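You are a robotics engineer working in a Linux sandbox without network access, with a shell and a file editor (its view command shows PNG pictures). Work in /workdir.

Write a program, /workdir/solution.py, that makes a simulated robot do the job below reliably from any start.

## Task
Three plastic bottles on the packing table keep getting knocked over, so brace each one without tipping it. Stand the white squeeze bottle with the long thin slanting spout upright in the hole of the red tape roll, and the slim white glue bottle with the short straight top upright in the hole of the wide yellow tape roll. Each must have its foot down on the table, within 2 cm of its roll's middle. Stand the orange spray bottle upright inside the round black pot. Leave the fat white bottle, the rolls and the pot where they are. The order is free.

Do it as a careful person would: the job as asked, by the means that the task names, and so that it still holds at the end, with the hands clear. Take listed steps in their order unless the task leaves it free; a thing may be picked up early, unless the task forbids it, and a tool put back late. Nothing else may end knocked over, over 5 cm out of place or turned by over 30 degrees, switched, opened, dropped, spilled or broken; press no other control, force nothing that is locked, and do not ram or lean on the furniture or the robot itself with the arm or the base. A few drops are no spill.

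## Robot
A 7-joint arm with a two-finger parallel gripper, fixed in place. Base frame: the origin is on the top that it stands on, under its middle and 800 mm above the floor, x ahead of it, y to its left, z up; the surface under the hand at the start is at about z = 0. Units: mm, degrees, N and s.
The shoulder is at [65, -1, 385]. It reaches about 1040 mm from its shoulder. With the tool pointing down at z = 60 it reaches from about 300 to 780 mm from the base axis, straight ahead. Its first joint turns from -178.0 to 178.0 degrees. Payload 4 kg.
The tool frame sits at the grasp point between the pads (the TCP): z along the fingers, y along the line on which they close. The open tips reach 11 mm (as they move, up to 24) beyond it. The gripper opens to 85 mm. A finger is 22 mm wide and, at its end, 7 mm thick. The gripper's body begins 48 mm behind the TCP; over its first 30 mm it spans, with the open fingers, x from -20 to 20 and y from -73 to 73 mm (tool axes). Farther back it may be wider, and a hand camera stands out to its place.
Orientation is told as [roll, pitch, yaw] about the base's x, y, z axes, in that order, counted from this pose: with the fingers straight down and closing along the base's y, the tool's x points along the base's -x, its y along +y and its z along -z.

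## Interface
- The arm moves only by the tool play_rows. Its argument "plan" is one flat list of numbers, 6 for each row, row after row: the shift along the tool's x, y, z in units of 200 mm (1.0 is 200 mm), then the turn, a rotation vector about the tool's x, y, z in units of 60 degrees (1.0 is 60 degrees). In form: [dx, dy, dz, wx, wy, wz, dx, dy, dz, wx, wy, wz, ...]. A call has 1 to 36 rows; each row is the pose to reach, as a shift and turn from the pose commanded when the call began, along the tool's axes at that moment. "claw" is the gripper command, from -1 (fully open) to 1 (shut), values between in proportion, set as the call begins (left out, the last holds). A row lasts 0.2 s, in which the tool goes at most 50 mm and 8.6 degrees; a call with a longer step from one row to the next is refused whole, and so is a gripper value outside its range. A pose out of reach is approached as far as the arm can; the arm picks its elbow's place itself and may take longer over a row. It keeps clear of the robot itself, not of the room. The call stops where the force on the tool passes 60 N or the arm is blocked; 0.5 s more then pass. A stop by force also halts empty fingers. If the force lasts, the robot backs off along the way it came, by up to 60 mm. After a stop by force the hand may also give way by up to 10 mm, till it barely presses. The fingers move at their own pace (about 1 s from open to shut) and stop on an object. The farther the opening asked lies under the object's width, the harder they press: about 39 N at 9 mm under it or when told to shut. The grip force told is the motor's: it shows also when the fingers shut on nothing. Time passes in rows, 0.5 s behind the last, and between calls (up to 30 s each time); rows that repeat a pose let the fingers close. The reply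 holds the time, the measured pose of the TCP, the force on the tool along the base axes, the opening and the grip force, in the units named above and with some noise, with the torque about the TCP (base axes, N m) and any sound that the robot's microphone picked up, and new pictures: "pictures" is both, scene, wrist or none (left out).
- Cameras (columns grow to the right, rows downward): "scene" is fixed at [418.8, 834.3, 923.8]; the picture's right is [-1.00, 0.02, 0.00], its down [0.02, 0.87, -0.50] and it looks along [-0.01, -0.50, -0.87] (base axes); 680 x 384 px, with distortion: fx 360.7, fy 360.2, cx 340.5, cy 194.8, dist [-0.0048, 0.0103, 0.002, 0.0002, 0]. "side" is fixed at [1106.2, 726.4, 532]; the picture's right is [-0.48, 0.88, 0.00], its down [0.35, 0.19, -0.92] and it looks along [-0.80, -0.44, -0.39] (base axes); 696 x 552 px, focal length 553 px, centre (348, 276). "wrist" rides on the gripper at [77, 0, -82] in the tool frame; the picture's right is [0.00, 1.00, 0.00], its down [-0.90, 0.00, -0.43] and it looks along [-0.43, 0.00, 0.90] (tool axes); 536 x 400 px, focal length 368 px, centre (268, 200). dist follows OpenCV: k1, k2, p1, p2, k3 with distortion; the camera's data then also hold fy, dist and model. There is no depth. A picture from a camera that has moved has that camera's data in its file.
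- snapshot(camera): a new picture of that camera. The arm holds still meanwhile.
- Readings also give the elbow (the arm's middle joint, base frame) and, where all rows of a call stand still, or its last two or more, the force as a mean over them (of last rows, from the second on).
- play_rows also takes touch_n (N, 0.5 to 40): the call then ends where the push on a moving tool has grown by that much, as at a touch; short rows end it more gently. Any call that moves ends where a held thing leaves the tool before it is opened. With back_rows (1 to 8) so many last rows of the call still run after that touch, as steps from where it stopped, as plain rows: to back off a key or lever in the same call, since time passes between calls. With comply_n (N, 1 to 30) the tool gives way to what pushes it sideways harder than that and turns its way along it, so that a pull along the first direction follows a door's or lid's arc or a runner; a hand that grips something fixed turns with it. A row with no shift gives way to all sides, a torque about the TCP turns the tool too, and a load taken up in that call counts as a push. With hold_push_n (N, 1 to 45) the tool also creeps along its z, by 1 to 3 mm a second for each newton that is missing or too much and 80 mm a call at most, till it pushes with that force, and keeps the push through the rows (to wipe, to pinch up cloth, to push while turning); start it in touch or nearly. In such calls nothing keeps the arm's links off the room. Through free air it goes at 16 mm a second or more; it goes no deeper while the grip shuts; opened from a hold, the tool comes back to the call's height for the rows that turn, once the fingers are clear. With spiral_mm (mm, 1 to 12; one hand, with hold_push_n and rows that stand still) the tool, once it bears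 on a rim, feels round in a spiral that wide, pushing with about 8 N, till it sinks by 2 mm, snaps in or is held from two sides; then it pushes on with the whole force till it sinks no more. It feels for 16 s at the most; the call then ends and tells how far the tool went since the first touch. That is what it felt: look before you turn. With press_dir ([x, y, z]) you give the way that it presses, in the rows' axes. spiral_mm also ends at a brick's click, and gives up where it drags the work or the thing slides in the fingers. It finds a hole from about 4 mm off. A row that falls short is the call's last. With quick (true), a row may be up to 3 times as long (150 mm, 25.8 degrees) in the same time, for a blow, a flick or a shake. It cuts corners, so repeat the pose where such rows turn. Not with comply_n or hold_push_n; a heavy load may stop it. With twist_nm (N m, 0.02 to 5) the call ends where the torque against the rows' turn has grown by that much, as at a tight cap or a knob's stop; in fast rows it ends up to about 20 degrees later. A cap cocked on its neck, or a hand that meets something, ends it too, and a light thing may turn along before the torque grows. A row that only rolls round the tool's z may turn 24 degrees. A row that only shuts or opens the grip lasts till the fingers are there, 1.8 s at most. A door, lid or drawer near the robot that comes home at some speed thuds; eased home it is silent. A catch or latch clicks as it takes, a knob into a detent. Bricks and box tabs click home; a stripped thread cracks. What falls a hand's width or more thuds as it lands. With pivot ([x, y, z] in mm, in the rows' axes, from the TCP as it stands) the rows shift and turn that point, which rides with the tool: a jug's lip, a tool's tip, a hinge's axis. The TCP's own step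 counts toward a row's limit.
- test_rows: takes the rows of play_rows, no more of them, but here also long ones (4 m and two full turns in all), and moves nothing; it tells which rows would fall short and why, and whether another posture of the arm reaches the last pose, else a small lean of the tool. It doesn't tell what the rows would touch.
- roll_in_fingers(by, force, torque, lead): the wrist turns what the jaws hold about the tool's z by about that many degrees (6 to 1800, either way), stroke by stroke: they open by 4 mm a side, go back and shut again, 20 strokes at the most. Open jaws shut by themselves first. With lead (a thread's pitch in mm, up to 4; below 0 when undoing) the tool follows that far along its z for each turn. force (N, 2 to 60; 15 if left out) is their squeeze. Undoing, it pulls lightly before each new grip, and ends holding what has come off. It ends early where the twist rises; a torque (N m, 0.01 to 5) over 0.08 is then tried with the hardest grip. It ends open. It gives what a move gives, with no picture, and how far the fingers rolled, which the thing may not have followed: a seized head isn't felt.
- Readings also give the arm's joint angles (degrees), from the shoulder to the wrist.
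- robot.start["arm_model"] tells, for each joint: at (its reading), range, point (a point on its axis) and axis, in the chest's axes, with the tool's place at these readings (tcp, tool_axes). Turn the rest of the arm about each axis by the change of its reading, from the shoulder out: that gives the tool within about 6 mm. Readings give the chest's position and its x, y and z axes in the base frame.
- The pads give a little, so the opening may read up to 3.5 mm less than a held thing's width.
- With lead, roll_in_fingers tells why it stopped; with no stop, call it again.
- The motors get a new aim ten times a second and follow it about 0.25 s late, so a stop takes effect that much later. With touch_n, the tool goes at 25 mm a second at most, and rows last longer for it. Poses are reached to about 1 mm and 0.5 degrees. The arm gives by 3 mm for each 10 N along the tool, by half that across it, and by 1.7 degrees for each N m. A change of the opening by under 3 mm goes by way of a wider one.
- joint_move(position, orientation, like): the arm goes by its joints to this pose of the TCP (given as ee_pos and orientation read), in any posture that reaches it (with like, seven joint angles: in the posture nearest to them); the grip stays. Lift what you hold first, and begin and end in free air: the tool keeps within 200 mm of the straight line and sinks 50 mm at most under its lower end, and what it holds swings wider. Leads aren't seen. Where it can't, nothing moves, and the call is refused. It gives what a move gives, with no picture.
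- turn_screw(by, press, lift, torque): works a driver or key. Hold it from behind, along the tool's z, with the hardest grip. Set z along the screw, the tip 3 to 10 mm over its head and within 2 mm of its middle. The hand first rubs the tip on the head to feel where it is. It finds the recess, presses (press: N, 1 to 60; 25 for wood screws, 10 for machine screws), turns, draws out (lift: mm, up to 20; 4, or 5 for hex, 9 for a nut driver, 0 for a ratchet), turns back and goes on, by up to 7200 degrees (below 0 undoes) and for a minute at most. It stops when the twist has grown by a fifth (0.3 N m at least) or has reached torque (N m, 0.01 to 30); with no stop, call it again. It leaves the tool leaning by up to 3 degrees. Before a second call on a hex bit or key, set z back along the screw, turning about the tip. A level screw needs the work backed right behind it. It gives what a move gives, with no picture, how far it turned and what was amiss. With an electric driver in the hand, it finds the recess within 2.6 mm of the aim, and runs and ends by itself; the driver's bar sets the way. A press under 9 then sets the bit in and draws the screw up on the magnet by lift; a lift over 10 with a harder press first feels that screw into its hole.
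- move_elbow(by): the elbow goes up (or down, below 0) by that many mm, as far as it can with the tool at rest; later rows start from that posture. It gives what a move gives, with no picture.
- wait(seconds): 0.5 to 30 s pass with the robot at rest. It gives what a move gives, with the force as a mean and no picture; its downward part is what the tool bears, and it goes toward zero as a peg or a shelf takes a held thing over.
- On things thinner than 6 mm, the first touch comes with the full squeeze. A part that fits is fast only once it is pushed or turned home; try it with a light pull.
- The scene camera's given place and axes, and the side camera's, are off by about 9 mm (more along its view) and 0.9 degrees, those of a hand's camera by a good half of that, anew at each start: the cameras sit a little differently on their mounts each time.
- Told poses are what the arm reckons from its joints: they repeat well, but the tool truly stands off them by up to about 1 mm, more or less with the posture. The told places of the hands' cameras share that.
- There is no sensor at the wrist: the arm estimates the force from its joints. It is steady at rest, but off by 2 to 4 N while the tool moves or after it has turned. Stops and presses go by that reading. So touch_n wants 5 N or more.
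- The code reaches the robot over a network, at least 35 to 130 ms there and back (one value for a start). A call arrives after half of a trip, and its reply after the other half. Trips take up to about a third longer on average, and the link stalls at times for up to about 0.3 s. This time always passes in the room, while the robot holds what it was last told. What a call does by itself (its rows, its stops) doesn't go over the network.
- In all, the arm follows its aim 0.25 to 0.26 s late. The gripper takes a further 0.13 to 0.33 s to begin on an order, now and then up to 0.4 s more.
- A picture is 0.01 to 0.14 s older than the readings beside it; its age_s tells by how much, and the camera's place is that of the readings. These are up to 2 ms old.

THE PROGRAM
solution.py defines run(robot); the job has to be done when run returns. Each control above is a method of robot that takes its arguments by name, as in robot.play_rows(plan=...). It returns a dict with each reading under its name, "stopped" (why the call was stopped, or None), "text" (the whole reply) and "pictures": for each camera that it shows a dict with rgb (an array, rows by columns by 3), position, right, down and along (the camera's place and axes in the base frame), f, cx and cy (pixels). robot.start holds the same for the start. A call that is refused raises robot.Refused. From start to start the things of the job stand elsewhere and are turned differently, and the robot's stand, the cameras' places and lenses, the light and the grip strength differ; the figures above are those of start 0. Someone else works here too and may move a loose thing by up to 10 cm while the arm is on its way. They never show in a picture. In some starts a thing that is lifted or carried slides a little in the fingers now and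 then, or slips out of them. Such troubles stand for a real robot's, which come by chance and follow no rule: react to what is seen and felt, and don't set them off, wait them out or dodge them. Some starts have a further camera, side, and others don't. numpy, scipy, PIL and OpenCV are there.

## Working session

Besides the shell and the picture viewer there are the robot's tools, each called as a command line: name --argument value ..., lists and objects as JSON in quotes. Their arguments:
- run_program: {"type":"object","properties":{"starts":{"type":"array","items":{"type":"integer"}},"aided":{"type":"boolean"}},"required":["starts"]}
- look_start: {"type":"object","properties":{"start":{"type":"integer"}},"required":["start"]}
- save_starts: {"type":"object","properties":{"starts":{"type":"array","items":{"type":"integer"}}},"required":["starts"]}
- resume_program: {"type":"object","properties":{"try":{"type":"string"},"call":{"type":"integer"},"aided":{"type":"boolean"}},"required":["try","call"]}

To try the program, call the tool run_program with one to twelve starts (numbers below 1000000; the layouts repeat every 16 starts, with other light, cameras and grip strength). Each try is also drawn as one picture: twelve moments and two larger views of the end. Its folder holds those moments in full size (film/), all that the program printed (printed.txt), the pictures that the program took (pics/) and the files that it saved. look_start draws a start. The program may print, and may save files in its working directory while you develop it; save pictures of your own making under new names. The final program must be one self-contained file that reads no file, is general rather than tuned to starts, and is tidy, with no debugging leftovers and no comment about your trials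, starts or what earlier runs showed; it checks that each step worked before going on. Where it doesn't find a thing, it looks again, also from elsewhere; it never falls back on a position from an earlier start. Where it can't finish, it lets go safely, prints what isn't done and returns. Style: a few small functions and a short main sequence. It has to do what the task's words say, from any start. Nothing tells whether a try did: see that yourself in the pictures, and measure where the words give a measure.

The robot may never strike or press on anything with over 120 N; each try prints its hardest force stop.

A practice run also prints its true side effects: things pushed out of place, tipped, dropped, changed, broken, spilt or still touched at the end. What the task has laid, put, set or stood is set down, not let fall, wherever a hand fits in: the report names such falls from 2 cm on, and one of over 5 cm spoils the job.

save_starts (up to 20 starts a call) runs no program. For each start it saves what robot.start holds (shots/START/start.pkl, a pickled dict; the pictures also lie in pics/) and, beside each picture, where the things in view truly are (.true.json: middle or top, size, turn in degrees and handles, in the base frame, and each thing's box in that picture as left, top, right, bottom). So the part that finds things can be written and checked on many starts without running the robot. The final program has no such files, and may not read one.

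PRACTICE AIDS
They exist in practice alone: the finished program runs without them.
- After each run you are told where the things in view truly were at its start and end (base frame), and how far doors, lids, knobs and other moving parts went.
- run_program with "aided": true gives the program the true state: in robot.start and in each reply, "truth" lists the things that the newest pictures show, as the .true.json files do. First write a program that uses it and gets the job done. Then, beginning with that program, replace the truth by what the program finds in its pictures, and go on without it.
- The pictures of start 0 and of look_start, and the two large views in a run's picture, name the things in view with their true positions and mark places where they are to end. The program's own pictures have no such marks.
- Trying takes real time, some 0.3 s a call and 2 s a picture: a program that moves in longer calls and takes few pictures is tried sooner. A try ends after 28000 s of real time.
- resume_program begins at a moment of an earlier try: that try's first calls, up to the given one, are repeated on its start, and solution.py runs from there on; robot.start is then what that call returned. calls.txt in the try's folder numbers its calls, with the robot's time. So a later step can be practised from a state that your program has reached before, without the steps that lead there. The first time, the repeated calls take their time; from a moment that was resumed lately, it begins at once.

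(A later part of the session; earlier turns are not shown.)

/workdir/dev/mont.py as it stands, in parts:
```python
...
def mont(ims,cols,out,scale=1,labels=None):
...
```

```bash
cd /workdir; ls; ls dev runs shots; cat dev/base.py; cat dev/util.py; cat dev/mont.py
```

```text
dev
pics
runs
shots
solution.py
start0
v
dev:
aided.py
base.py
held.sh
lay.py
mont.py
util.py

runs:
002_start0
004_start0
004_start1
004_start3
005_start3
006_start0
007_start0
007_start1
007_start2
007_start3
007_start4
007_start5
008_start0
008_start1
008_start10
008_start12
008_start13
008_start14
008_start15
008_start5
008_start6
008_start8
008_start9

shots:
0
1
10
11
12
13
14
15
16
17
18
19
2
20
21
22
23
24
25
26
27
28
29
3
30
31
37
39
4
40
41
43
44
45
46
5
6
7
8
9
import numpy as np, cv2, pickle, time
from scipy.spatial.transform import Rotation as Rot, Slerp
FLIP = np.diag([-1.0, 1.0, -1.0])
CAM = np.array([77.0, 0, -82]); CAMDIR = np.array([-0.43, 0, 0.903])
def axes(heading, tilt):
    return Rot.from_euler("yz", [-tilt, heading], degrees=True).as_matrix() @ np.diag([1.0, -1.0, -1.0])
def pose(r):
    return np.array(r["ee_pos"]), Rot.from_euler("xyz", r["orientation"], degrees=True).as_matrix() @ FLIP
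def rpy(R): return Rot.from_matrix(R @ FLIP).as_euler("xyz", degrees=True).tolist()
def ik(p,R):
    w=p-309.5*R[:,2]-[60,0,385]
    d=np.linalg.norm(w); az=np.arctan2(w[1],w[0])
    if not 300<d<728 or az>1.8: return None
    el=np.pi-np.arccos((420.8**2+314.4**2-d*d)/(2*420.8*314.4))
    sh=np.arccos(w[2]/d)-np.arccos((420.8**2+d*d-314.4**2)/(2*420.8*d))
    F=Rot.from_euler("yz",[sh+el,az]).as_matrix()
    a,b,c=Rot.from_matrix(F.T@R@np.diag([-1.,-1,1])).as_euler("ZYZ",degrees=True)
    if abs(a)+abs(c)>180: a,b,c=a-np.sign(a)*180,-b,c-np.sign(c)*180
    if abs(b)>114: return None
    return [np.degrees(az),np.degrees(sh),0,np.degrees(el),-a,b,-c]
class Arm:
    def __init__(s,robot):
        s.robot=robot; s.now=robot.start; s.T={}; s.log=[]; s.note(robot.start)
    def note(s,r,tag=''):
        s.now=r
        t=r.get('truth')
        if t:
            if isinstance(t,dict): t=t.get('things',[])
            for x in t: s.T[x['name']]=x
        if r.get('pictures'): s.log.append(dict(r,tag=tag))
        return r
    def jump(s,p,R):
        q=ik(p,R)
        try:
            r=s.note(s.robot.joint_move(position=[float(x) for x in p],orientation=rpy(R),**({'like':[float(x) for x in q]} if q else {})))
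        except s.robot.Refused as e:
            print('refused',p.round(),q,e); return None
        print('jump',p.round(),np.round(q) if q else None,r['joint angles'],r['ee_pos'],r['stopped'],r['time_s'])
        return r
    def rows(s,path,step=40,turn=7):
        p0,R0=pose(s.now); rows=[]; a,A=p0,R0
        for b,B in path:
            rv=Rot.from_matrix(A.T@B).as_rotvec()
            n=int(max(np.linalg.norm(b-a)/step,np.degrees(np.linalg.norm(rv))/turn))+1
            for t in np.arange(1,n+1)/n:
                rows.append((a+t*(b-a),A@Rot.from_rotvec(t*rv).as_matrix()))
            a,A=b,B
        return rows
    def move(s,path,step=40,turn=7,**kw):
        rows=s.rows(path,step,turn)
        for i in range(0,len(rows),20):
            p0,R0=pose(s.now)
            plan=np.concatenate([np.r_[R0.T@(p-p0)/200,Rot.from_matrix(R0.T@R).as_rotvec(degrees=True)/60] for p,R in rows[i:i+20]])
            r=s.note(s.robot.play_rows(plan=plan.tolist(),**kw))
            if r['stopped']: break
        print('move',np.round(path[-1][0]),r['ee_pos'],r['joint angles'],'F',r['ft_force'],'w',r['gripper_width'],r['finger_force'],r['stopped'],r['time_s'])
        return r
    def grip(s,c):
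        r=s.note(s.robot.play_rows(plan=[0]*6,claw=c)); print('grip',c,r['gripper_width'],r['finger_force'],r['ft_force'],r['stopped']); return r
    def snap(s,cam='wrist',tag=''):
        now=s.now
        r=s.note(s.robot.snapshot(camera=cam),tag)
        if 'ee_pos' not in r: s.now=now
        return r
def view(target,heading,tilt,dist):
    R=axes(heading,tilt)
    return np.array(target,float)-R@(CAM+dist*CAMDIR),R
def azim(p): return np.degrees(np.arctan2(p[1],p[0]-60))

def swing(p0,R0,p1,R1):
    def par(p,R):
        w=p-309.5*R[:,2]; az=azim(w); h=np.degrees(np.arctan2(R[0,1],-R[1,1]))
        return np.array([np.hypot(w[0]-60,w[1]),az,w[2],(h-az+180)%360-180,np.degrees(np.arccos(-R[2,2]))])
    a,b=par(p0,R0),par(p1,R1); out=[]
    for t in np.linspace(0,1,9)[1:]:
        r,az,z,dh,tilt=a+t*(b-a); R=axes(az+dh,tilt)
        out.append((np.array([60+r*np.cos(np.radians(az)),r*np.sin(np.radians(az)),z])+309.5*R[:,2],R))
    return out
import pickle,json,numpy as np,cv2,glob,os
from mont import mont
def proj(c,P):
    d=np.asarray(P,float)-c['position']; z=d@c['along']; x=d@c['right']/z; y=d@c['down']/z
    if c.get('dist') is not None:
        k1,k2,p1,p2,k3=c['dist']; r=x*x+y*y; g=1+k1*r+k2*r*r+k3*r**3
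        x,y=x*g+2*p1*x*y+p2*(r+2*x*x),y*g+p1*(r+2*y*y)+2*p2*x*y
    return np.stack([c['cx']+c['f']*x,c['cy']+c.get('fy',c['f'])*y],-1)
def start(s): return pickle.load(open(f'/workdir/shots/{s}/start.pkl','rb'))
def truth(s):
    T={}
    for d in glob.glob('/workdir/shots/*'):
        if int(d.split('/')[-1])%16==s%16:
            for f in glob.glob(d+'/pics/*.true.json'):
                for t in json.load(open(f))['things']:
                    if 'centre' in t: T[t['name']]=t
    return T
def rect(c,ctr,u=None,W=70,H=240,k=3.5):
    ctr=np.array([ctr[0],ctr[1],0.]);d=ctr-c['position']
    if u is None: u=np.array([d[1],-d[0],0]);u/=np.linalg.norm(u)
    a,z=np.meshgrid(np.arange(-W*k,W*k)/k,np.arange(H*k,-20*k,-1)/k)
    uv=proj(c,ctr+a[...,None]*u+z[...,None]*[0,0,1]).astype(np.float32)-.5
    im=cv2.remap(c['rgb'][...,::-1].copy(),uv[...,0],uv[...,1],cv2.INTER_CUBIC)
    for zz in range(0,H,20):
        cv2.putText(im,str(zz),(0,int((H-zz)*k)+4),0,.4,(255,0,255),1)
        for aa in range(-W,W,10): cv2.circle(im,(int((aa+W)*k),int((H-zz)*k)),1,(255,0,255) if aa else (0,255,0),-1)
    return im
import cv2,numpy as np,sys
def mont(ims,cols,out,scale=1,labels=None):
    ims=[cv2.imread(i) if isinstance(i,str) else i for i in ims]
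    ims=[cv2.resize(i,None,fx=scale,fy=scale,interpolation=cv2.INTER_AREA if scale<1 else cv2.INTER_CUBIC) for i in ims]
    h=max(i.shape[0] for i in ims);w=max(i.shape[1] for i in ims)
    R=(len(ims)+cols-1)//cols
    M=np.zeros((R*h,cols*w,3),np.uint8)
    for k,i in enumerate(ims):
        i=i.copy()
        if i.ndim==2:i=cv2.cvtColor(i,cv2.COLOR_GRAY2BGR)
        if labels: cv2.putText(i,str(labels[k]),(3,16),0,0.55,(0,0,255),2)
        M[k//cols*h:k//cols*h+i.shape[0],k%cols*w:k%cols*w+i.shape[1]]=i
    cv2.imwrite(out,M)
```

```bash
cd /workdir; cat dev/aided.py; cat dev/lay.py | head -30
```

```text
def ring(z, r, wide=None, x=0.0):
    a = np.linspace(0, 2*np.pi, 32, endpoint=False)
    return np.c_[x + r*np.cos(a), (wide or r)*np.sin(a), np.full(32, z)]
def lathe(*rings):
    return [np.vstack([ring(*a), ring(*b)]) for a, b in zip(rings, rings[1:])]
def slab(half, *outline):
    return [np.array([(x, y, z) for x, z in outline for y in (-half, half)], float)]
SHAPES = {
 'wash': lathe((0,28),(84,28),(110,13),(116,13))+lathe((116,16),(130,16))+slab(3,(-3,130),(3,130),(3,162),(-3,164))+slab(3,(3,162),(-3,164),(20,179),(21,173))+slab(3,(20,179),(21,173),(68,183),(67,188)),
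 'glue': lathe((0,30),(98,30),(116,11),(119,11))+lathe((119,12),(135,12)),
 'spray': lathe((0,41,26),(80,41,26),(142,13.5),(163,13.5))+lathe((163,16.5),(180,16.5))+slab(6,(37,156),(45,156),(46,172),(39,200),(30,200))+slab(11,(44,201),(44,225),(-28,224),(-41,190),(-36,180),(-15,190))+slab(8,(44,207),(58,207),(58,223),(44,223)),
 'fat': lathe((0,47),(128,47),(165,19),(172,19))+lathe((172,22),(190,22)),
 'red': lathe((0,50),(48,50)), 'yellow': lathe((0,55),(50,55)), 'pot': lathe((0,55),(100,64)),
 'coder': [np.array([(x,y,z) for x in(-25,25) for y in np.linspace(-111,111,12) for z in (120,205)],float)],
 'tray': [np.array([(x,y,z) for x,y in (a,b) for z in (60,115)],float) for a,b in (((-135,-200),(135,-200)),((135,-200),(135,200)),((135,200),(-135,200)),((-135,200),(-135,-200)))],
}
def cloud(parts):
    out=[]
    for p in parts:
        n=int(np.ptp(p,axis=0).max()/4)+2
        t=np.linspace(0,1,n)[:,None,None,None]
        out.append((p[None,:,None]*t+p[None,None]*(1-t)).reshape(-1,3))
    out=np.vstack(out)
    return out[np.unique((out/6).round(),axis=0,return_index=True)[1]]
CLOUD={k:cloud(v) for k,v in SHAPES.items()}
def Rz(a): return Rot.from_euler('z',a,degrees=True).as_matrix()
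def gap(P,p,R,w):
    q=(P-p)@R; q[:,1]=abs(q[:,1]); q=q[(q[:,0]>-90)&(q[:,1]<105)&(q[:,2]<55)]
    if not len(q): return 30
    h=w/2; dz=np.sqrt(57.5**2-(h-5.5)**2)-44; k=1.25*dz-87.6
    L=np.array([[h+3.5,dz+8,h+3.5,dz-26,3.5,-11,11],[h+9,dz-5,h+9,dz-30,4.5,-9,9],[h+8,dz-30,h+26,dz-40,6,-14,14],[h+26,dz-40,62,k,6,-14,14],[62,k,30,-84,7,-14,14],
      [h+8,dz-33,13,-78,6.5,-20,20],[0,-68,10,-85,20,-20,20],[0,-95,22,-90,18,-22,22],[0,-103,5,-103,19,-58,0],[0,-103,5,-103,19,62,98],[0,-120,1,-120,14,0,70],[0,-130,0,-280,38,-38,38],[0,-300,0,-320,50,-48,48]])[:,None]
    a,d=q[:,1:]-L[...,:2],L[...,2:4]-L[...,:2]
    t=np.clip((a*d).sum(-1)/(d*d).sum(-1),0,1)
    side=np.linalg.norm(a-t[...,None]*d,axis=-1)-L[...,4]
    return min(30,np.hypot(side.clip(0),np.maximum(L[...,5]-q[:,0],q[:,0]-L[...,6]).clip(0)).min())
JOB={'spray':('pot',147,50,4),'glue':('yellow',GLUEZ,GLUEW,0),'wash':('red',126,48,0)}
DEP={'spray':8,'glue':6 if GLUEZ<100 else 10,'wash':14}
def plan(W,b):
    tgt,gz,w,floor=JOB[b]
    P={k:CLOUD[k]@Rz(y).T+p for k,(p,y) in W.items()}
    others=np.vstack([v for k,v in P.items() if k!=b]); others=others[others[:,2]>gz-45]
    best=None
    for tilt in (45,52,60,64,67,70,75,82):
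        res=[]
        for site,own in ((W[b][0],P[b]),(W[tgt][0]+[0,0,floor],None)):
            opts=[]
            for dh in range(-120,121,5 if own is not None else 10):
                R=axes(azim(site)+dh,tilt); p=site+[0,0,gz]-DEP[b]*R[:,2]
                back=p-90*R[:,2]
                if not all(ik(x,R) for x in (p,back,p+[0,0,250],back+[0,0,200])): continue
                g=min(gap(others,x,R,w) for x in (p,(p+back)/2,back))
                go=30 if own is None else min(gap(own,x,R,w) for x in (p,p-20*R[:,2],p-45*R[:,2]))
                if b=='spray' and own is not None and Rz(W[b][1])[:2,0]@R[:2,2]<-.6*np.sin(np.radians(tilt)): go=min(go,.7)
                opts.append((-60/(g+.5)-30/(go+.5)-abs(dh)/40,dh,g,go,p,R))
            res.append(max(opts,key=lambda o:o[0]) if opts else None)
        if None in res: continue
        s=res[0][0]+res[1][0]-abs(tilt-62)/20
        if best is None or s>best[0]: best=(s,tilt,res)
    print('plan',b,round(best[0],1),best[1],[np.round(r[:4],1) for r in best[2]])
    return best
NAMES={'wash':'wash bottle','glue':'glue bottle','spray':'small spray bottle','red':'tape roll','yellow':'roll of packing tape','pot':'slop pot','coder':'hand coder'}
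def update(W,T):
    for k,n in NAMES.items():
        t=T.get(n)
        if t and 'centre' in t:
            y=t['yaw']+(180 if k in('wash','spray') else 0)
            new=np.array(t['centre'][:2]+[t['foot_top_z'][0]])-Rz(y)[:,0]*{'wash':20,'spray':8.5}.get(k,0)
            if k in W and np.linalg.norm(new-W[k][0])>3: print('   moved',k,W[k][0].round(),new.round(),'tilt',t['tilt'],'yaw',y)
            W[k]=(new,y)
def run(robot):
    a=Arm(robot)
    try: work(a,robot)
    except Exception as e: print('ERR',repr(e))
    pickle.dump(a.log,open('log.pkl','wb')); print('-'*1500)
def work(a,robot):
    W={}
    L=min(LAY,key=lambda T:np.linalg.norm(np.subtract(T['glue bottle']['centre'],a.T['glue bottle']['centre'])))
    update(W,L); update(W,a.T)
    y=W['wash'][1]-185
    W['fat']=(W['wash'][0]+Rz(y)@[35,-92,0],0); W['tray']=(W['wash'][0]+Rz(y)@[109,-96,-8],y-135)
    def see(tag,b=None):
        a.T={}; a.snap(tag=tag); update(W,a.T)
        a.log[-1]['W']=dict(W); a.log[-1]['now']=a.now
        if b: print('   HELD',tag,(W[b][0]-a.now['ee_pos']).round(),a.T[NAMES[b]]['tilt'],a.now['gripper_width'],{k:v for k,v in a.now.items() if k not in robot.start and k!='truth' and 'joints allow' not in k})
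    p,R=pose(a.now); a.move([(p+[0,0,150],R)])
    a.snap('scene',tag='scene'); mid=azim(W['coder'][0])+12
    for dh,r,tilt in ((30,350,32),(0,350,32),(-25,430,55),(-3,430,55),(20,430,55)):
        R=axes(mid+dh,tilt); a.jump(np.array([60,0,520])+r*Rz(mid+dh)[:,0],R); see('survey')
    todo=list(JOB)
    tries=0
    while todo and tries<8:
        tries+=1
        plans={b:plan(W,b) for b in todo}
        b=max(todo,key=lambda b:plans[b][0]+(5 if b=='spray' else 0))
        tgt,gz,w,floor=JOB[b]; print('=====',b)
        for k in range(3):
            old=W[b][0]
            s,tilt,(pk,pl)=plan(W,b) if k else plans[b]; p,R=pk[4:]; back=p-90*R[:,2]
            if not a.jump(back+[0,0,200],R): return
            see(b+' high')
            if np.linalg.norm(old-W[b][0])>3: print('PERSON high');continue
            a.move([(back,R)],claw=1-2*w/85); see(b+' pre')
            if np.linalg.norm(old-W[b][0])<3:
                a.move([(p,R)],step=15); see(b+' at')
                if np.linalg.norm(old-W[b][0])<3: break
            print('PERSON low')
            a.move([(back,R),(back+[0,0,200],R)])
        r0=a.grip(1-2*({'glue':60,'wash':32,'spray':29}[b]-12)/85)
        def check(tag):
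            r=a.now; print('TR',tag,int(r['ee_pos'][2]-r0['ee_pos'][2]),r['gripper_width'],int(r['finger_force']),'%.0f'%(r['ft_force'][2]-r0['ft_force'][2]),'left' if 'left the' in (r['stopped'] or '') else '')
            return abs(r['gripper_width']-r0['gripper_width'])<5 and r['finger_force']>.6*r0['finger_force']
        if b=='spray':
            d=p-[60,0,p[2]]; r=np.linalg.norm(d); p=p-d/r*max(0,r-860)
        ok=True
        for z in (8,16,24,32,42,54,70,90,120,160,200,245):
            a.move([(p+[0,0,z],R)],step=10)
            if not check('up'): ok=False; break
        q,Q=pl[4:]; t0=W[tgt][0]
        if ok:
            see(b+' top',b)
            for x in swing(*pose(a.now),q+[0,0,245],Q):
                a.move([x],step=30,turn=6)
                if not check('sw'): ok=False; break
        if ok:
            a.note(robot.move_elbow(by=400)); see(b+' over',b)
            q=q+W[tgt][0]-t0; t0=W[tgt][0]
            a.move([(q+[0,0,120 if b=='spray' else 70],Q)],step=25); ok=check('low')
        if not ok:
            see(b+' slip',b)
            for k in range(4): a.note(robot.wait(seconds=.5)); check('wait')
            see(b+' slip2',b)
            a.grip(1-2*w/85); q,Q=pose(a.now)
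        else:
            a.move([(q-[0,0,6],Q)],step=10,touch_n=7); see(b+' down',b)
            a.grip(1-2*w/85); q=pose(a.now)[0]; todo.remove(b)
        a.move([(q-90*Q[:,2],Q)],step=15); see(b+' back',b)
        if a.T[NAMES[b]]['tilt']>20 and b in todo: todo.remove(b)
        a.move([(q-90*Q[:,2]+[0,0,200 if q[2]<250 else 0],Q)])
LAY= [{'wash bottle': {'centre': [454.0, 670.0, 102.0], 'yaw': 5.0, 'foot_top_z': [8.0, 196.0], 'tilt': 0}, 'glue bottle': {'centre': [767.0, 197.0, 68.0], 'yaw': 61.0, 'foot_top_z': [0.0, 135.0], 'tilt': 0}, 'small spray bottle': {'centre': [612.0, 169.0, 112.0], 'yaw': 133.0, 'foot_top_z': [0.0, 225.0], 'tilt': 0}, 'tape roll': {'centre': [231.0, 405.0, 24.0], 'yaw': -135.0, 'foot_top_z': [0.0, 48.0], 'tilt': 0}, 'slop pot': {'centre': [198.0, 247.0, 50.0], 'yaw': -120.0, 'foot_top_z': [0.0, 100.0], 'tilt': 0}, 'hand coder': {'centre': [404.0, 148.0, 103.0], 'yaw': -135.0, 'foot_top_z': [0.0, 205.0], 'tilt': 0}, 'roll of packing tape': {'centre': [441.0, 407.0, 25.0], 'yaw': -135.0, 'foot_top_z': [0.0, 50.0], 'tilt': 0}}, {'wash bottle': {'centre': [454.0, 812.0, 102.0], 'yaw': 5.0, 'foot_top_z': [8.0, 196.0], 'tilt': 0}, 'glue bottle': {'centre': [774.0, 79.0, 68.0], 'yaw': 125.0, 'foot_top_z': [0.0, 135.0], 'tilt': 0}, 'small spray bottle': {'centre': [747.0, 372.0, 112.0], 'yaw': 159.0, 'foot_top_z': [0.0, 225.0], 'tilt': 0}, 'hand coder': {'centre': [404.0, 289.0, 103.0], 'yaw': -135.0, 'foot_top_z': [0.0, 205.0], 'tilt': 0}, 'roll of packing tape': {'centre': [462.0, 384.0, 25.0], 'yaw': -135.0, 'foot_top_z': [0.0, 50.0], 'tilt': 0}, 'slop pot': {'centre': [199.0, 286.0, 50.0], 'yaw': -98.0, 'foot_top_z': [0.0, 100.0], 'tilt': 0}, 'tape roll': {'centre': [279.0, 646.0, 24.0], 'yaw': -135.0, 'foot_top_z': [0.0, 48.0], 'tilt': 0}}, {'wash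 bottle': {'centre': [524.0, 670.0, 102.0], 'yaw': 5.0, 'foot_top_z': [8.0, 196.0], 'tilt': 0}, 'glue bottle': {'centre': [630.0, 55.0, 68.0], 'yaw': 156.0, 'foot_top_z': [0.0, 135.0], 'tilt': 0}, 'small spray bottle': {'centre': [920.0, 243.0, 112.0], 'yaw': 101.0, 'foot_top_z': [0.0, 225.0], 'tilt': 0}, 'hand coder': {'centre': [474.0, 148.0, 103.0], 'yaw': -135.0, 'foot_top_z': [0.0, 205.0], 'tilt': 0}, 'tape roll': {'centre': [556.0, 254.0, 24.0], 'yaw': -135.0, 'foot_top_z': [0.0, 48.0], 'tilt': 0}, 'roll of packing tape': {'centre': [749.0, 265.0, 25.0], 'yaw': -135.0, 'foot_top_z': [0.0, 50.0], 'tilt': 0}, 'slop pot': {'centre': [252.0, 444.0, 50.0], 'yaw': -79.0, 'foot_top_z': [0.0, 100.0], 'tilt': 0}}, {'wash bottle': {'centre': [489.0, 705.0, 102.0], 'yaw': 5.0, 'foot_top_z': [8.0, 196.0], 'tilt': 0}, 'glue bottle': {'centre': [958.0, 80.0, 68.0], 'yaw': -149.0, 'foot_top_z': [0.0, 135.0], 'tilt': 0}, 'small spray bottle': {'centre': [891.0, 454.0, 112.0], 'yaw': 143.0, 'foot_top_z': [0.0, 225.0], 'tilt': 0}, 'hand coder': {'centre': [439.0, 183.0, 103.0], 'yaw': -135.0, 'foot_top_z': [0.0, 205.0], 'tilt': 0}, 'roll of packing tape': {'centre': [445.0, 318.0, 25.0], 'yaw': -135.0, 'foot_top_z': [0.0, 50.0], 'tilt': 0}, 'slop pot': {'centre': [242.0, 211.0, 50.0], 'yaw': -116.0, 'foot_top_z': [0.0, 100.0], 'tilt': 0}, 'tape roll': {'centre': [285.0, 540.0, 24.0], 'yaw': -135.0, 'foot_top_z': [0.0, 48.0], 'tilt': 0}}, {'wash bottle': {'centre': [454.0, 670.0, 102.0], 'yaw': 5.0, 'foot_top_z': [8.0, 196.0], 'tilt': 0}, 'glue bottle': {'centre': [692.0, 316.0, 68.0], 'yaw': -173.0, 'foot_top_z': [0.0, 135.0], 'tilt': 0}, 'small spray bottle': {'centre': [651.0, 156.0, 112.0], 'yaw': -131.0, 'foot_top_z': [0.0, 225.0], 'tilt': 0}, 'tape roll': {'centre': [399.0, 393.0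, 24.0], 'yaw': -135.0, 'foot_top_z': [0.0, 48.0], 'tilt': 0}, 'slop pot': {'centre': [5.0, 297.0, 50.0], 'yaw': -143.0, 'foot_top_z': [0.0, 100.0], 'tilt': 0}, 'hand coder': {'centre': [404.0, 148.0, 103.0], 'yaw': -135.0, 'foot_top_z': [0.0, 205.0], 'tilt': 0}, 'roll of packing tape': {'centre': [553.0, 290.0, 25.0], 'yaw': -135.0, 'foot_top_z': [0.0, 50.0], 'tilt': 0}}, {'wash bottle': {'centre': [418.0, 705.0, 102.0], 'yaw': 5.0, 'foot_top_z': [8.0, 196.0], 'tilt': 0}, 'glue bottle': {'centre': [793.0, 81.0, 68.0], 'yaw': -171.0, 'foot_top_z': [0.0, 135.0], 'tilt': 0}, 'small spray bottle': {'centre': [654.0, 294.0, 112.0], 'yaw': 28.0, 'foot_top_z': [0.0, 225.0], 'tilt': 0}, 'hand coder': {'centre': [368.0, 183.0, 103.0], 'yaw': -135.0, 'foot_top_z': [0.0, 205.0], 'tilt': 0}, 'roll of packing tape': {'centre': [532.0, 228.0, 25.0], 'yaw': -135.0, 'foot_top_z': [0.0, 50.0], 'tilt': 0}, 'slop pot': {'centre': [149.0, 312.0, 50.0], 'yaw': -67.0, 'foot_top_z': [0.0, 100.0], 'tilt': 0}, 'tape roll': {'centre': [366.0, 477.0, 24.0], 'yaw': -135.0, 'foot_top_z': [0.0, 48.0], 'tilt': 0}}, {'wash bottle': {'centre': [418.0, 705.0, 102.0], 'yaw': 5.0, 'foot_top_z': [8.0, 196.0], 'tilt': 0}, 'glue bottle': {'centre': [725.0, 173.0, 68.0], 'yaw': -70.0, 'foot_top_z': [0.0, 135.0], 'tilt': 0}, 'small spray bottle': {'centre': [778.0, 436.0, 112.0], 'yaw': 52.0, 'foot_top_z': [0.0, 225.0], 'tilt': 0}, 'slop pot': {'centre': [133.0, 368.0, 50.0], 'yaw': 8.0, 'foot_top_z': [0.0, 100.0], 'tilt': 0}, 'tape roll': {'centre': [307.0, 542.0, 24.0], 'yaw': -135.0, 'foot_top_z': [0.0, 48.0], 'tilt': 0}, 'hand coder': {'centre': [368.0, 183.0, 103.0], 'yaw': -135.0, 'foot_top_z': [0.0, 205.0], 'tilt': 0}, 'roll of packing tape': {'centre': [401.0, 446.0, 25.0], 'yaw': -135.0, 'foot_top_z':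 [0.0, 50.0], 'tilt': 0}}, {'wash bottle': {'centre': [418.0, 705.0, 102.0], 'yaw': 5.0, 'foot_top_z': [8.0, 196.0], 'tilt': 0}, 'glue bottle': {'centre': [613.0, 96.0, 68.0], 'yaw': -67.0, 'foot_top_z': [0.0, 135.0], 'tilt': 0}, 'small spray bottle': {'centre': [743.0, 122.0, 112.0], 'yaw': 51.0, 'foot_top_z': [0.0, 225.0], 'tilt': 0}, 'hand coder': {'centre': [368.0, 183.0, 103.0], 'yaw': -135.0, 'foot_top_z': [0.0, 205.0], 'tilt': 0}, 'roll of packing tape': {'centre': [552.0, 237.0, 25.0], 'yaw': -135.0, 'foot_top_z': [0.0, 50.0], 'tilt': 0}, 'tape roll': {'centre': [274.0, 515.0, 24.0], 'yaw': -135.0, 'foot_top_z': [0.0, 48.0], 'tilt': 0}}, {'wash bottle': {'centre': [489.0, 635.0, 102.0], 'yaw': 5.0, 'foot_top_z': [8.0, 196.0], 'tilt': 0}, 'glue bottle': {'centre': [754.0, 65.0, 68.0], 'yaw': -63.0, 'foot_top_z': [0.0, 135.0], 'tilt': 0}, 'small spray bottle': {'centre': [854.0, 157.0, 112.0], 'yaw': 150.0, 'foot_top_z': [0.0, 225.0], 'tilt': 0}, 'hand coder': {'centre': [439.0, 113.0, 103.0], 'yaw': -135.0, 'foot_top_z': [0.0, 205.0], 'tilt': 0}, 'roll of packing tape': {'centre': [540.0, 310.0, 25.0], 'yaw': -135.0, 'foot_top_z': [0.0, 50.0], 'tilt': 0}, 'slop pot': {'centre': [252.0, 223.0, 50.0], 'yaw': 76.0, 'foot_top_z': [0.0, 100.0], 'tilt': 0}, 'tape roll': {'centre': [307.0, 436.0, 24.0], 'yaw': -135.0, 'foot_top_z': [0.0, 48.0], 'tilt': 0}}, {'wash bottle': {'centre': [489.0, 635.0, 102.0], 'yaw': 5.0, 'foot_top_z': [8.0, 196.0], 'tilt': 0}, 'glue bottle': {'centre': [653.0, 40.0, 68.0], 'yaw': 41.0, 'foot_top_z': [0.0, 135.0], 'tilt': 0}, 'small spray bottle': {'centre': [849.0, 46.0, 112.0], 'yaw': 126.0, 'foot_top_z': [0.0, 225.0], 'tilt': 0}, 'slop pot': {'centre': [300.0, 488.0, 50.0], 'yaw': 83.0, 'foot_top_z': [0.0, 100.0], 'tilt': 0}, 'tape roll':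 {'centre': [223.0, 332.0, 24.0], 'yaw': -135.0, 'foot_top_z': [0.0, 48.0], 'tilt': 0}, 'hand coder': {'centre': [439.0, 113.0, 103.0], 'yaw': -135.0, 'foot_top_z': [0.0, 205.0], 'tilt': 0}, 'roll of packing tape': {'centre': [478.0, 216.0, 25.0], 'yaw': -135.0, 'foot_top_z': [0.0, 50.0], 'tilt': 0}}, {'wash bottle': {'centre': [454.0, 670.0, 102.0], 'yaw': 5.0, 'foot_top_z': [8.0, 196.0], 'tilt': 0}, 'glue bottle': {'centre': [945.0, 17.0, 68.0], 'yaw': -57.0, 'foot_top_z': [0.0, 135.0], 'tilt': 0}, 'small spray bottle': {'centre': [743.0, 350.0, 112.0], 'yaw': -67.0, 'foot_top_z': [0.0, 225.0], 'tilt': 0}, 'hand coder': {'centre': [404.0, 148.0, 103.0], 'yaw': -135.0, 'foot_top_z': [0.0, 205.0], 'tilt': 0}, 'roll of packing tape': {'centre': [538.0, 210.0, 25.0], 'yaw': -135.0, 'foot_top_z': [0.0, 50.0], 'tilt': 0}, 'slop pot': {'centre': [184.0, 410.0, 50.0], 'yaw': -140.0, 'foot_top_z': [0.0, 100.0], 'tilt': 0}, 'tape roll': {'centre': [313.0, 503.0, 24.0], 'yaw': -135.0, 'foot_top_z': [0.0, 48.0], 'tilt': 0}}, {'wash bottle': {'centre': [489.0, 705.0, 102.0], 'yaw': 5.0, 'foot_top_z': [8.0, 196.0], 'tilt': 0}, 'glue bottle': {'centre': [600.0, 48.0, 68.0], 'yaw': 24.0, 'foot_top_z': [0.0, 135.0], 'tilt': 0}, 'small spray bottle': {'centre': [668.0, 205.0, 112.0], 'yaw': -106.0, 'foot_top_z': [0.0, 225.0], 'tilt': 0}, 'hand coder': {'centre': [439.0, 183.0, 103.0], 'yaw': -135.0, 'foot_top_z': [0.0, 205.0], 'tilt': 0}, 'roll of packing tape': {'centre': [783.0, 267.0, 25.0], 'yaw': -135.0, 'foot_top_z': [0.0, 50.0], 'tilt': 0}}, {'wash bottle': {'centre': [489.0, 635.0, 102.0], 'yaw': 5.0, 'foot_top_z': [8.0, 196.0], 'tilt': 0}, 'glue bottle': {'centre': [752.0, 157.0, 68.0], 'yaw': 166.0, 'foot_top_z': [0.0, 135.0], 'tilt': 0}, 'small spray bottle': {'centre': [857.0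, 348.0, 112.0], 'yaw': 62.0, 'foot_top_z': [0.0, 225.0], 'tilt': 0}, 'slop pot': {'centre': [385.0, 405.0, 50.0], 'yaw': -113.0, 'foot_top_z': [0.0, 100.0], 'tilt': 0}, 'tape roll': {'centre': [267.0, 200.0, 24.0], 'yaw': -135.0, 'foot_top_z': [0.0, 48.0], 'tilt': 0}, 'hand coder': {'centre': [439.0, 113.0, 103.0], 'yaw': -135.0, 'foot_top_z': [0.0, 205.0], 'tilt': 0}, 'roll of packing tape': {'centre': [545.0, 199.0, 25.0], 'yaw': -135.0, 'foot_top_z': [0.0, 50.0], 'tilt': 0}}, {'wash bottle': {'centre': [454.0, 741.0, 102.0], 'yaw': 5.0, 'foot_top_z': [8.0, 196.0], 'tilt': 0}, 'glue bottle': {'centre': [798.0, 155.0, 68.0], 'yaw': 111.0, 'foot_top_z': [0.0, 135.0], 'tilt': 0}, 'small spray bottle': {'centre': [780.0, 298.0, 112.0], 'yaw': -19.0, 'foot_top_z': [0.0, 225.0], 'tilt': 0}, 'hand coder': {'centre': [404.0, 219.0, 103.0], 'yaw': -135.0, 'foot_top_z': [0.0, 205.0], 'tilt': 0}, 'roll of packing tape': {'centre': [502.0, 362.0, 25.0], 'yaw': -135.0, 'foot_top_z': [0.0, 50.0], 'tilt': 0}, 'slop pot': {'centre': [24.0, 376.0, 50.0], 'yaw': -140.0, 'foot_top_z': [0.0, 100.0], 'tilt': 0}, 'tape roll': {'centre': [390.0, 552.0, 24.0], 'yaw': -135.0, 'foot_top_z': [0.0, 48.0], 'tilt': 0}}, {'wash bottle': {'centre': [795.0, 153.0, 102.0], 'yaw': -40.0, 'foot_top_z': [8.0, 196.0], 'tilt': 0}, 'glue bottle': {'centre': [572.0, -536.0, 68.0], 'yaw': 31.0, 'foot_top_z': [0.0, 135.0], 'tilt': 0}, 'small spray bottle': {'centre': [873.0, -286.0, 112.0], 'yaw': 111.0, 'foot_top_z': [0.0, 225.0], 'tilt': 0}, 'hand coder': {'centre': [390.0, -181.0, 103.0], 'yaw': 180.0, 'foot_top_z': [0.0, 205.0], 'tilt': 0}, 'roll of packing tape': {'centre': [542.0, -367.0, 25.0], 'yaw': 180.0, 'foot_top_z': [0.0, 50.0], 'tilt': 0}, 'tape roll': {'centre': [619.0, -37.0, 24.0], 'yaw': -180.0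, 'foot_top_z': [0.0, 48.0], 'tilt': 0}, 'slop pot': {'centre': [411.0, 57.0, 50.0], 'yaw': -45.0, 'foot_top_z': [0.0, 100.0], 'tilt': 0}}, {'wash bottle': {'centre': [454.0, 670.0, 102.0], 'yaw': 5.0, 'foot_top_z': [8.0, 196.0], 'tilt': 0}, 'glue bottle': {'centre': [561.0, 48.0, 68.0], 'yaw': 162.0, 'foot_top_z': [0.0, 135.0], 'tilt': 0}, 'small spray bottle': {'centre': [771.0, 228.0, 112.0], 'yaw': -138.0, 'foot_top_z': [0.0, 225.0], 'tilt': 0}, 'hand coder': {'centre': [404.0, 148.0, 103.0], 'yaw': -135.0, 'foot_top_z': [0.0, 205.0], 'tilt': 0}, 'slop pot': {'centre': [182.0, 265.0, 50.0], 'yaw': -61.0, 'foot_top_z': [0.0, 100.0], 'tilt': 0}, 'tape roll': {'centre': [347.0, 411.0, 24.0], 'yaw': -135.0, 'foot_top_z': [0.0, 48.0], 'tilt': 0}, 'roll of packing tape': {'centre': [619.0, 227.0, 25.0], 'yaw': -135.0, 'foot_top_z': [0.0, 50.0], 'tilt': 0}}]
```

View /workdir/start0/pics/000_side.png

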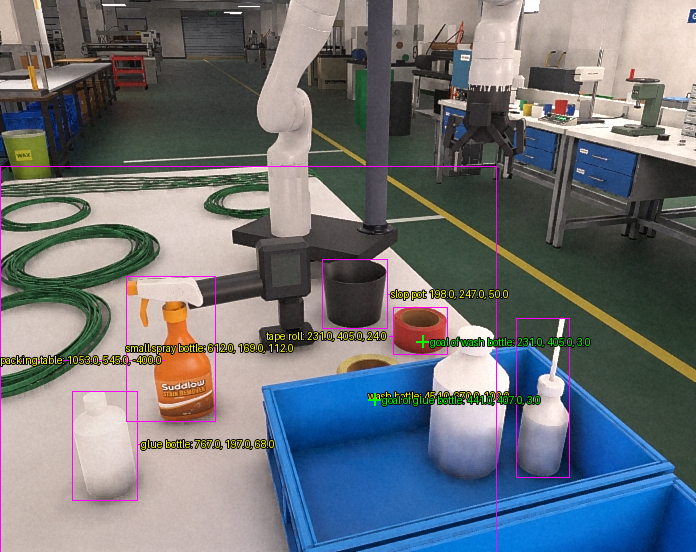

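```bash
cd /workdir/dev; cat > t1.py <<'E'
from util import *
import sys
for run in sys.argv[1:]:
    L=pickle.load(open(f'../runs/{run}/log.pkl','rb'))
    print([l['tag'] for l in L])
    ims=[];lab=[]
    for l in L:
        if l['tag'] in('','survey'):
            c=l['pictures']['wrist']; ims.append(c['rgb'][...,::-1]); lab.append(l['tag'])
    print({k:v for k,v in c.items() if k!='rgb'})
    mont(ims,3,f'../v/s_{run}.png',1,lab)
E
python3 t1.py 008_start9 008_start14; ls ../runs/008_start9; cat ../runs/008_start9/calls.txt | head -20
```

```text
['', 'scene', 'survey', 'survey', 'survey', 'survey', 'survey', 'spray high', 'spray pre', 'spray at', 'spray slip', 'spray slip2', 'spray back', 'glue high', 'glue pre', 'glue at', 'glue top', 'glue over', 'glue down', 'glue back', 'wash high', 'wash pre', 'wash at', 'wash top', 'wash over', 'wash down', 'wash back']
{'position': array([329.9, 306.8, 628.4]), 'right': array([ 0.7478, -0.664 , -0.0008]), 'down': array([-0.5785, -0.6509, -0.4916]), 'along': array([ 0.3258,  0.368 , -0.8708]), 'f': 368.4, 'cx': 268.0, 'cy': 200.0, 'age_s': 0.033}
['', 'scene', 'survey', 'survey', 'survey', 'survey', 'survey', 'spray high', 'spray pre', 'spray at', 'spray top', 'spray over', 'spray down', 'spray back', 'glue high', 'glue pre', 'glue at', 'glue top', 'glue over', 'glue down', 'glue back', 'wash high', 'wash pre', 'wash at', 'wash top', 'wash over', 'wash down', 'wash back']
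{'position': array([466. ,  24.6, 629.3]), 'right': array([ 0.0603, -0.9982, -0.0021]), 'down': array([-0.8693, -0.0514, -0.4917]), 'along': array([ 0.4907,  0.0314, -0.8708]), 'f': 368.4, 'cx': 268.0, 'cy': 200.0, 'age_s': 0.049}
calls.txt
film
film.png
log.pkl
pics
printed.txt
solution.py
1 1.4 s play_rows
2 1.5 s snapshot
3 7.1 s joint_move
4 7.1 s snapshot
5 9.3 s joint_move
6 9.4 s snapshot
7 12.1 s joint_move
8 12.2 s snapshot
9 14.0 s joint_move
10 14.1 s snapshot
11 15.9 s joint_move
12 16.0 s snapshot
13 26.5 s joint_move
14 26.7 s snapshot
15 28.3 s play_rows
16 28.4 s snapshot
17 30.4 s play_rows
18 30.5 s snapshot
19 32.1 s play_rows
20 33.7 s play_rows
```

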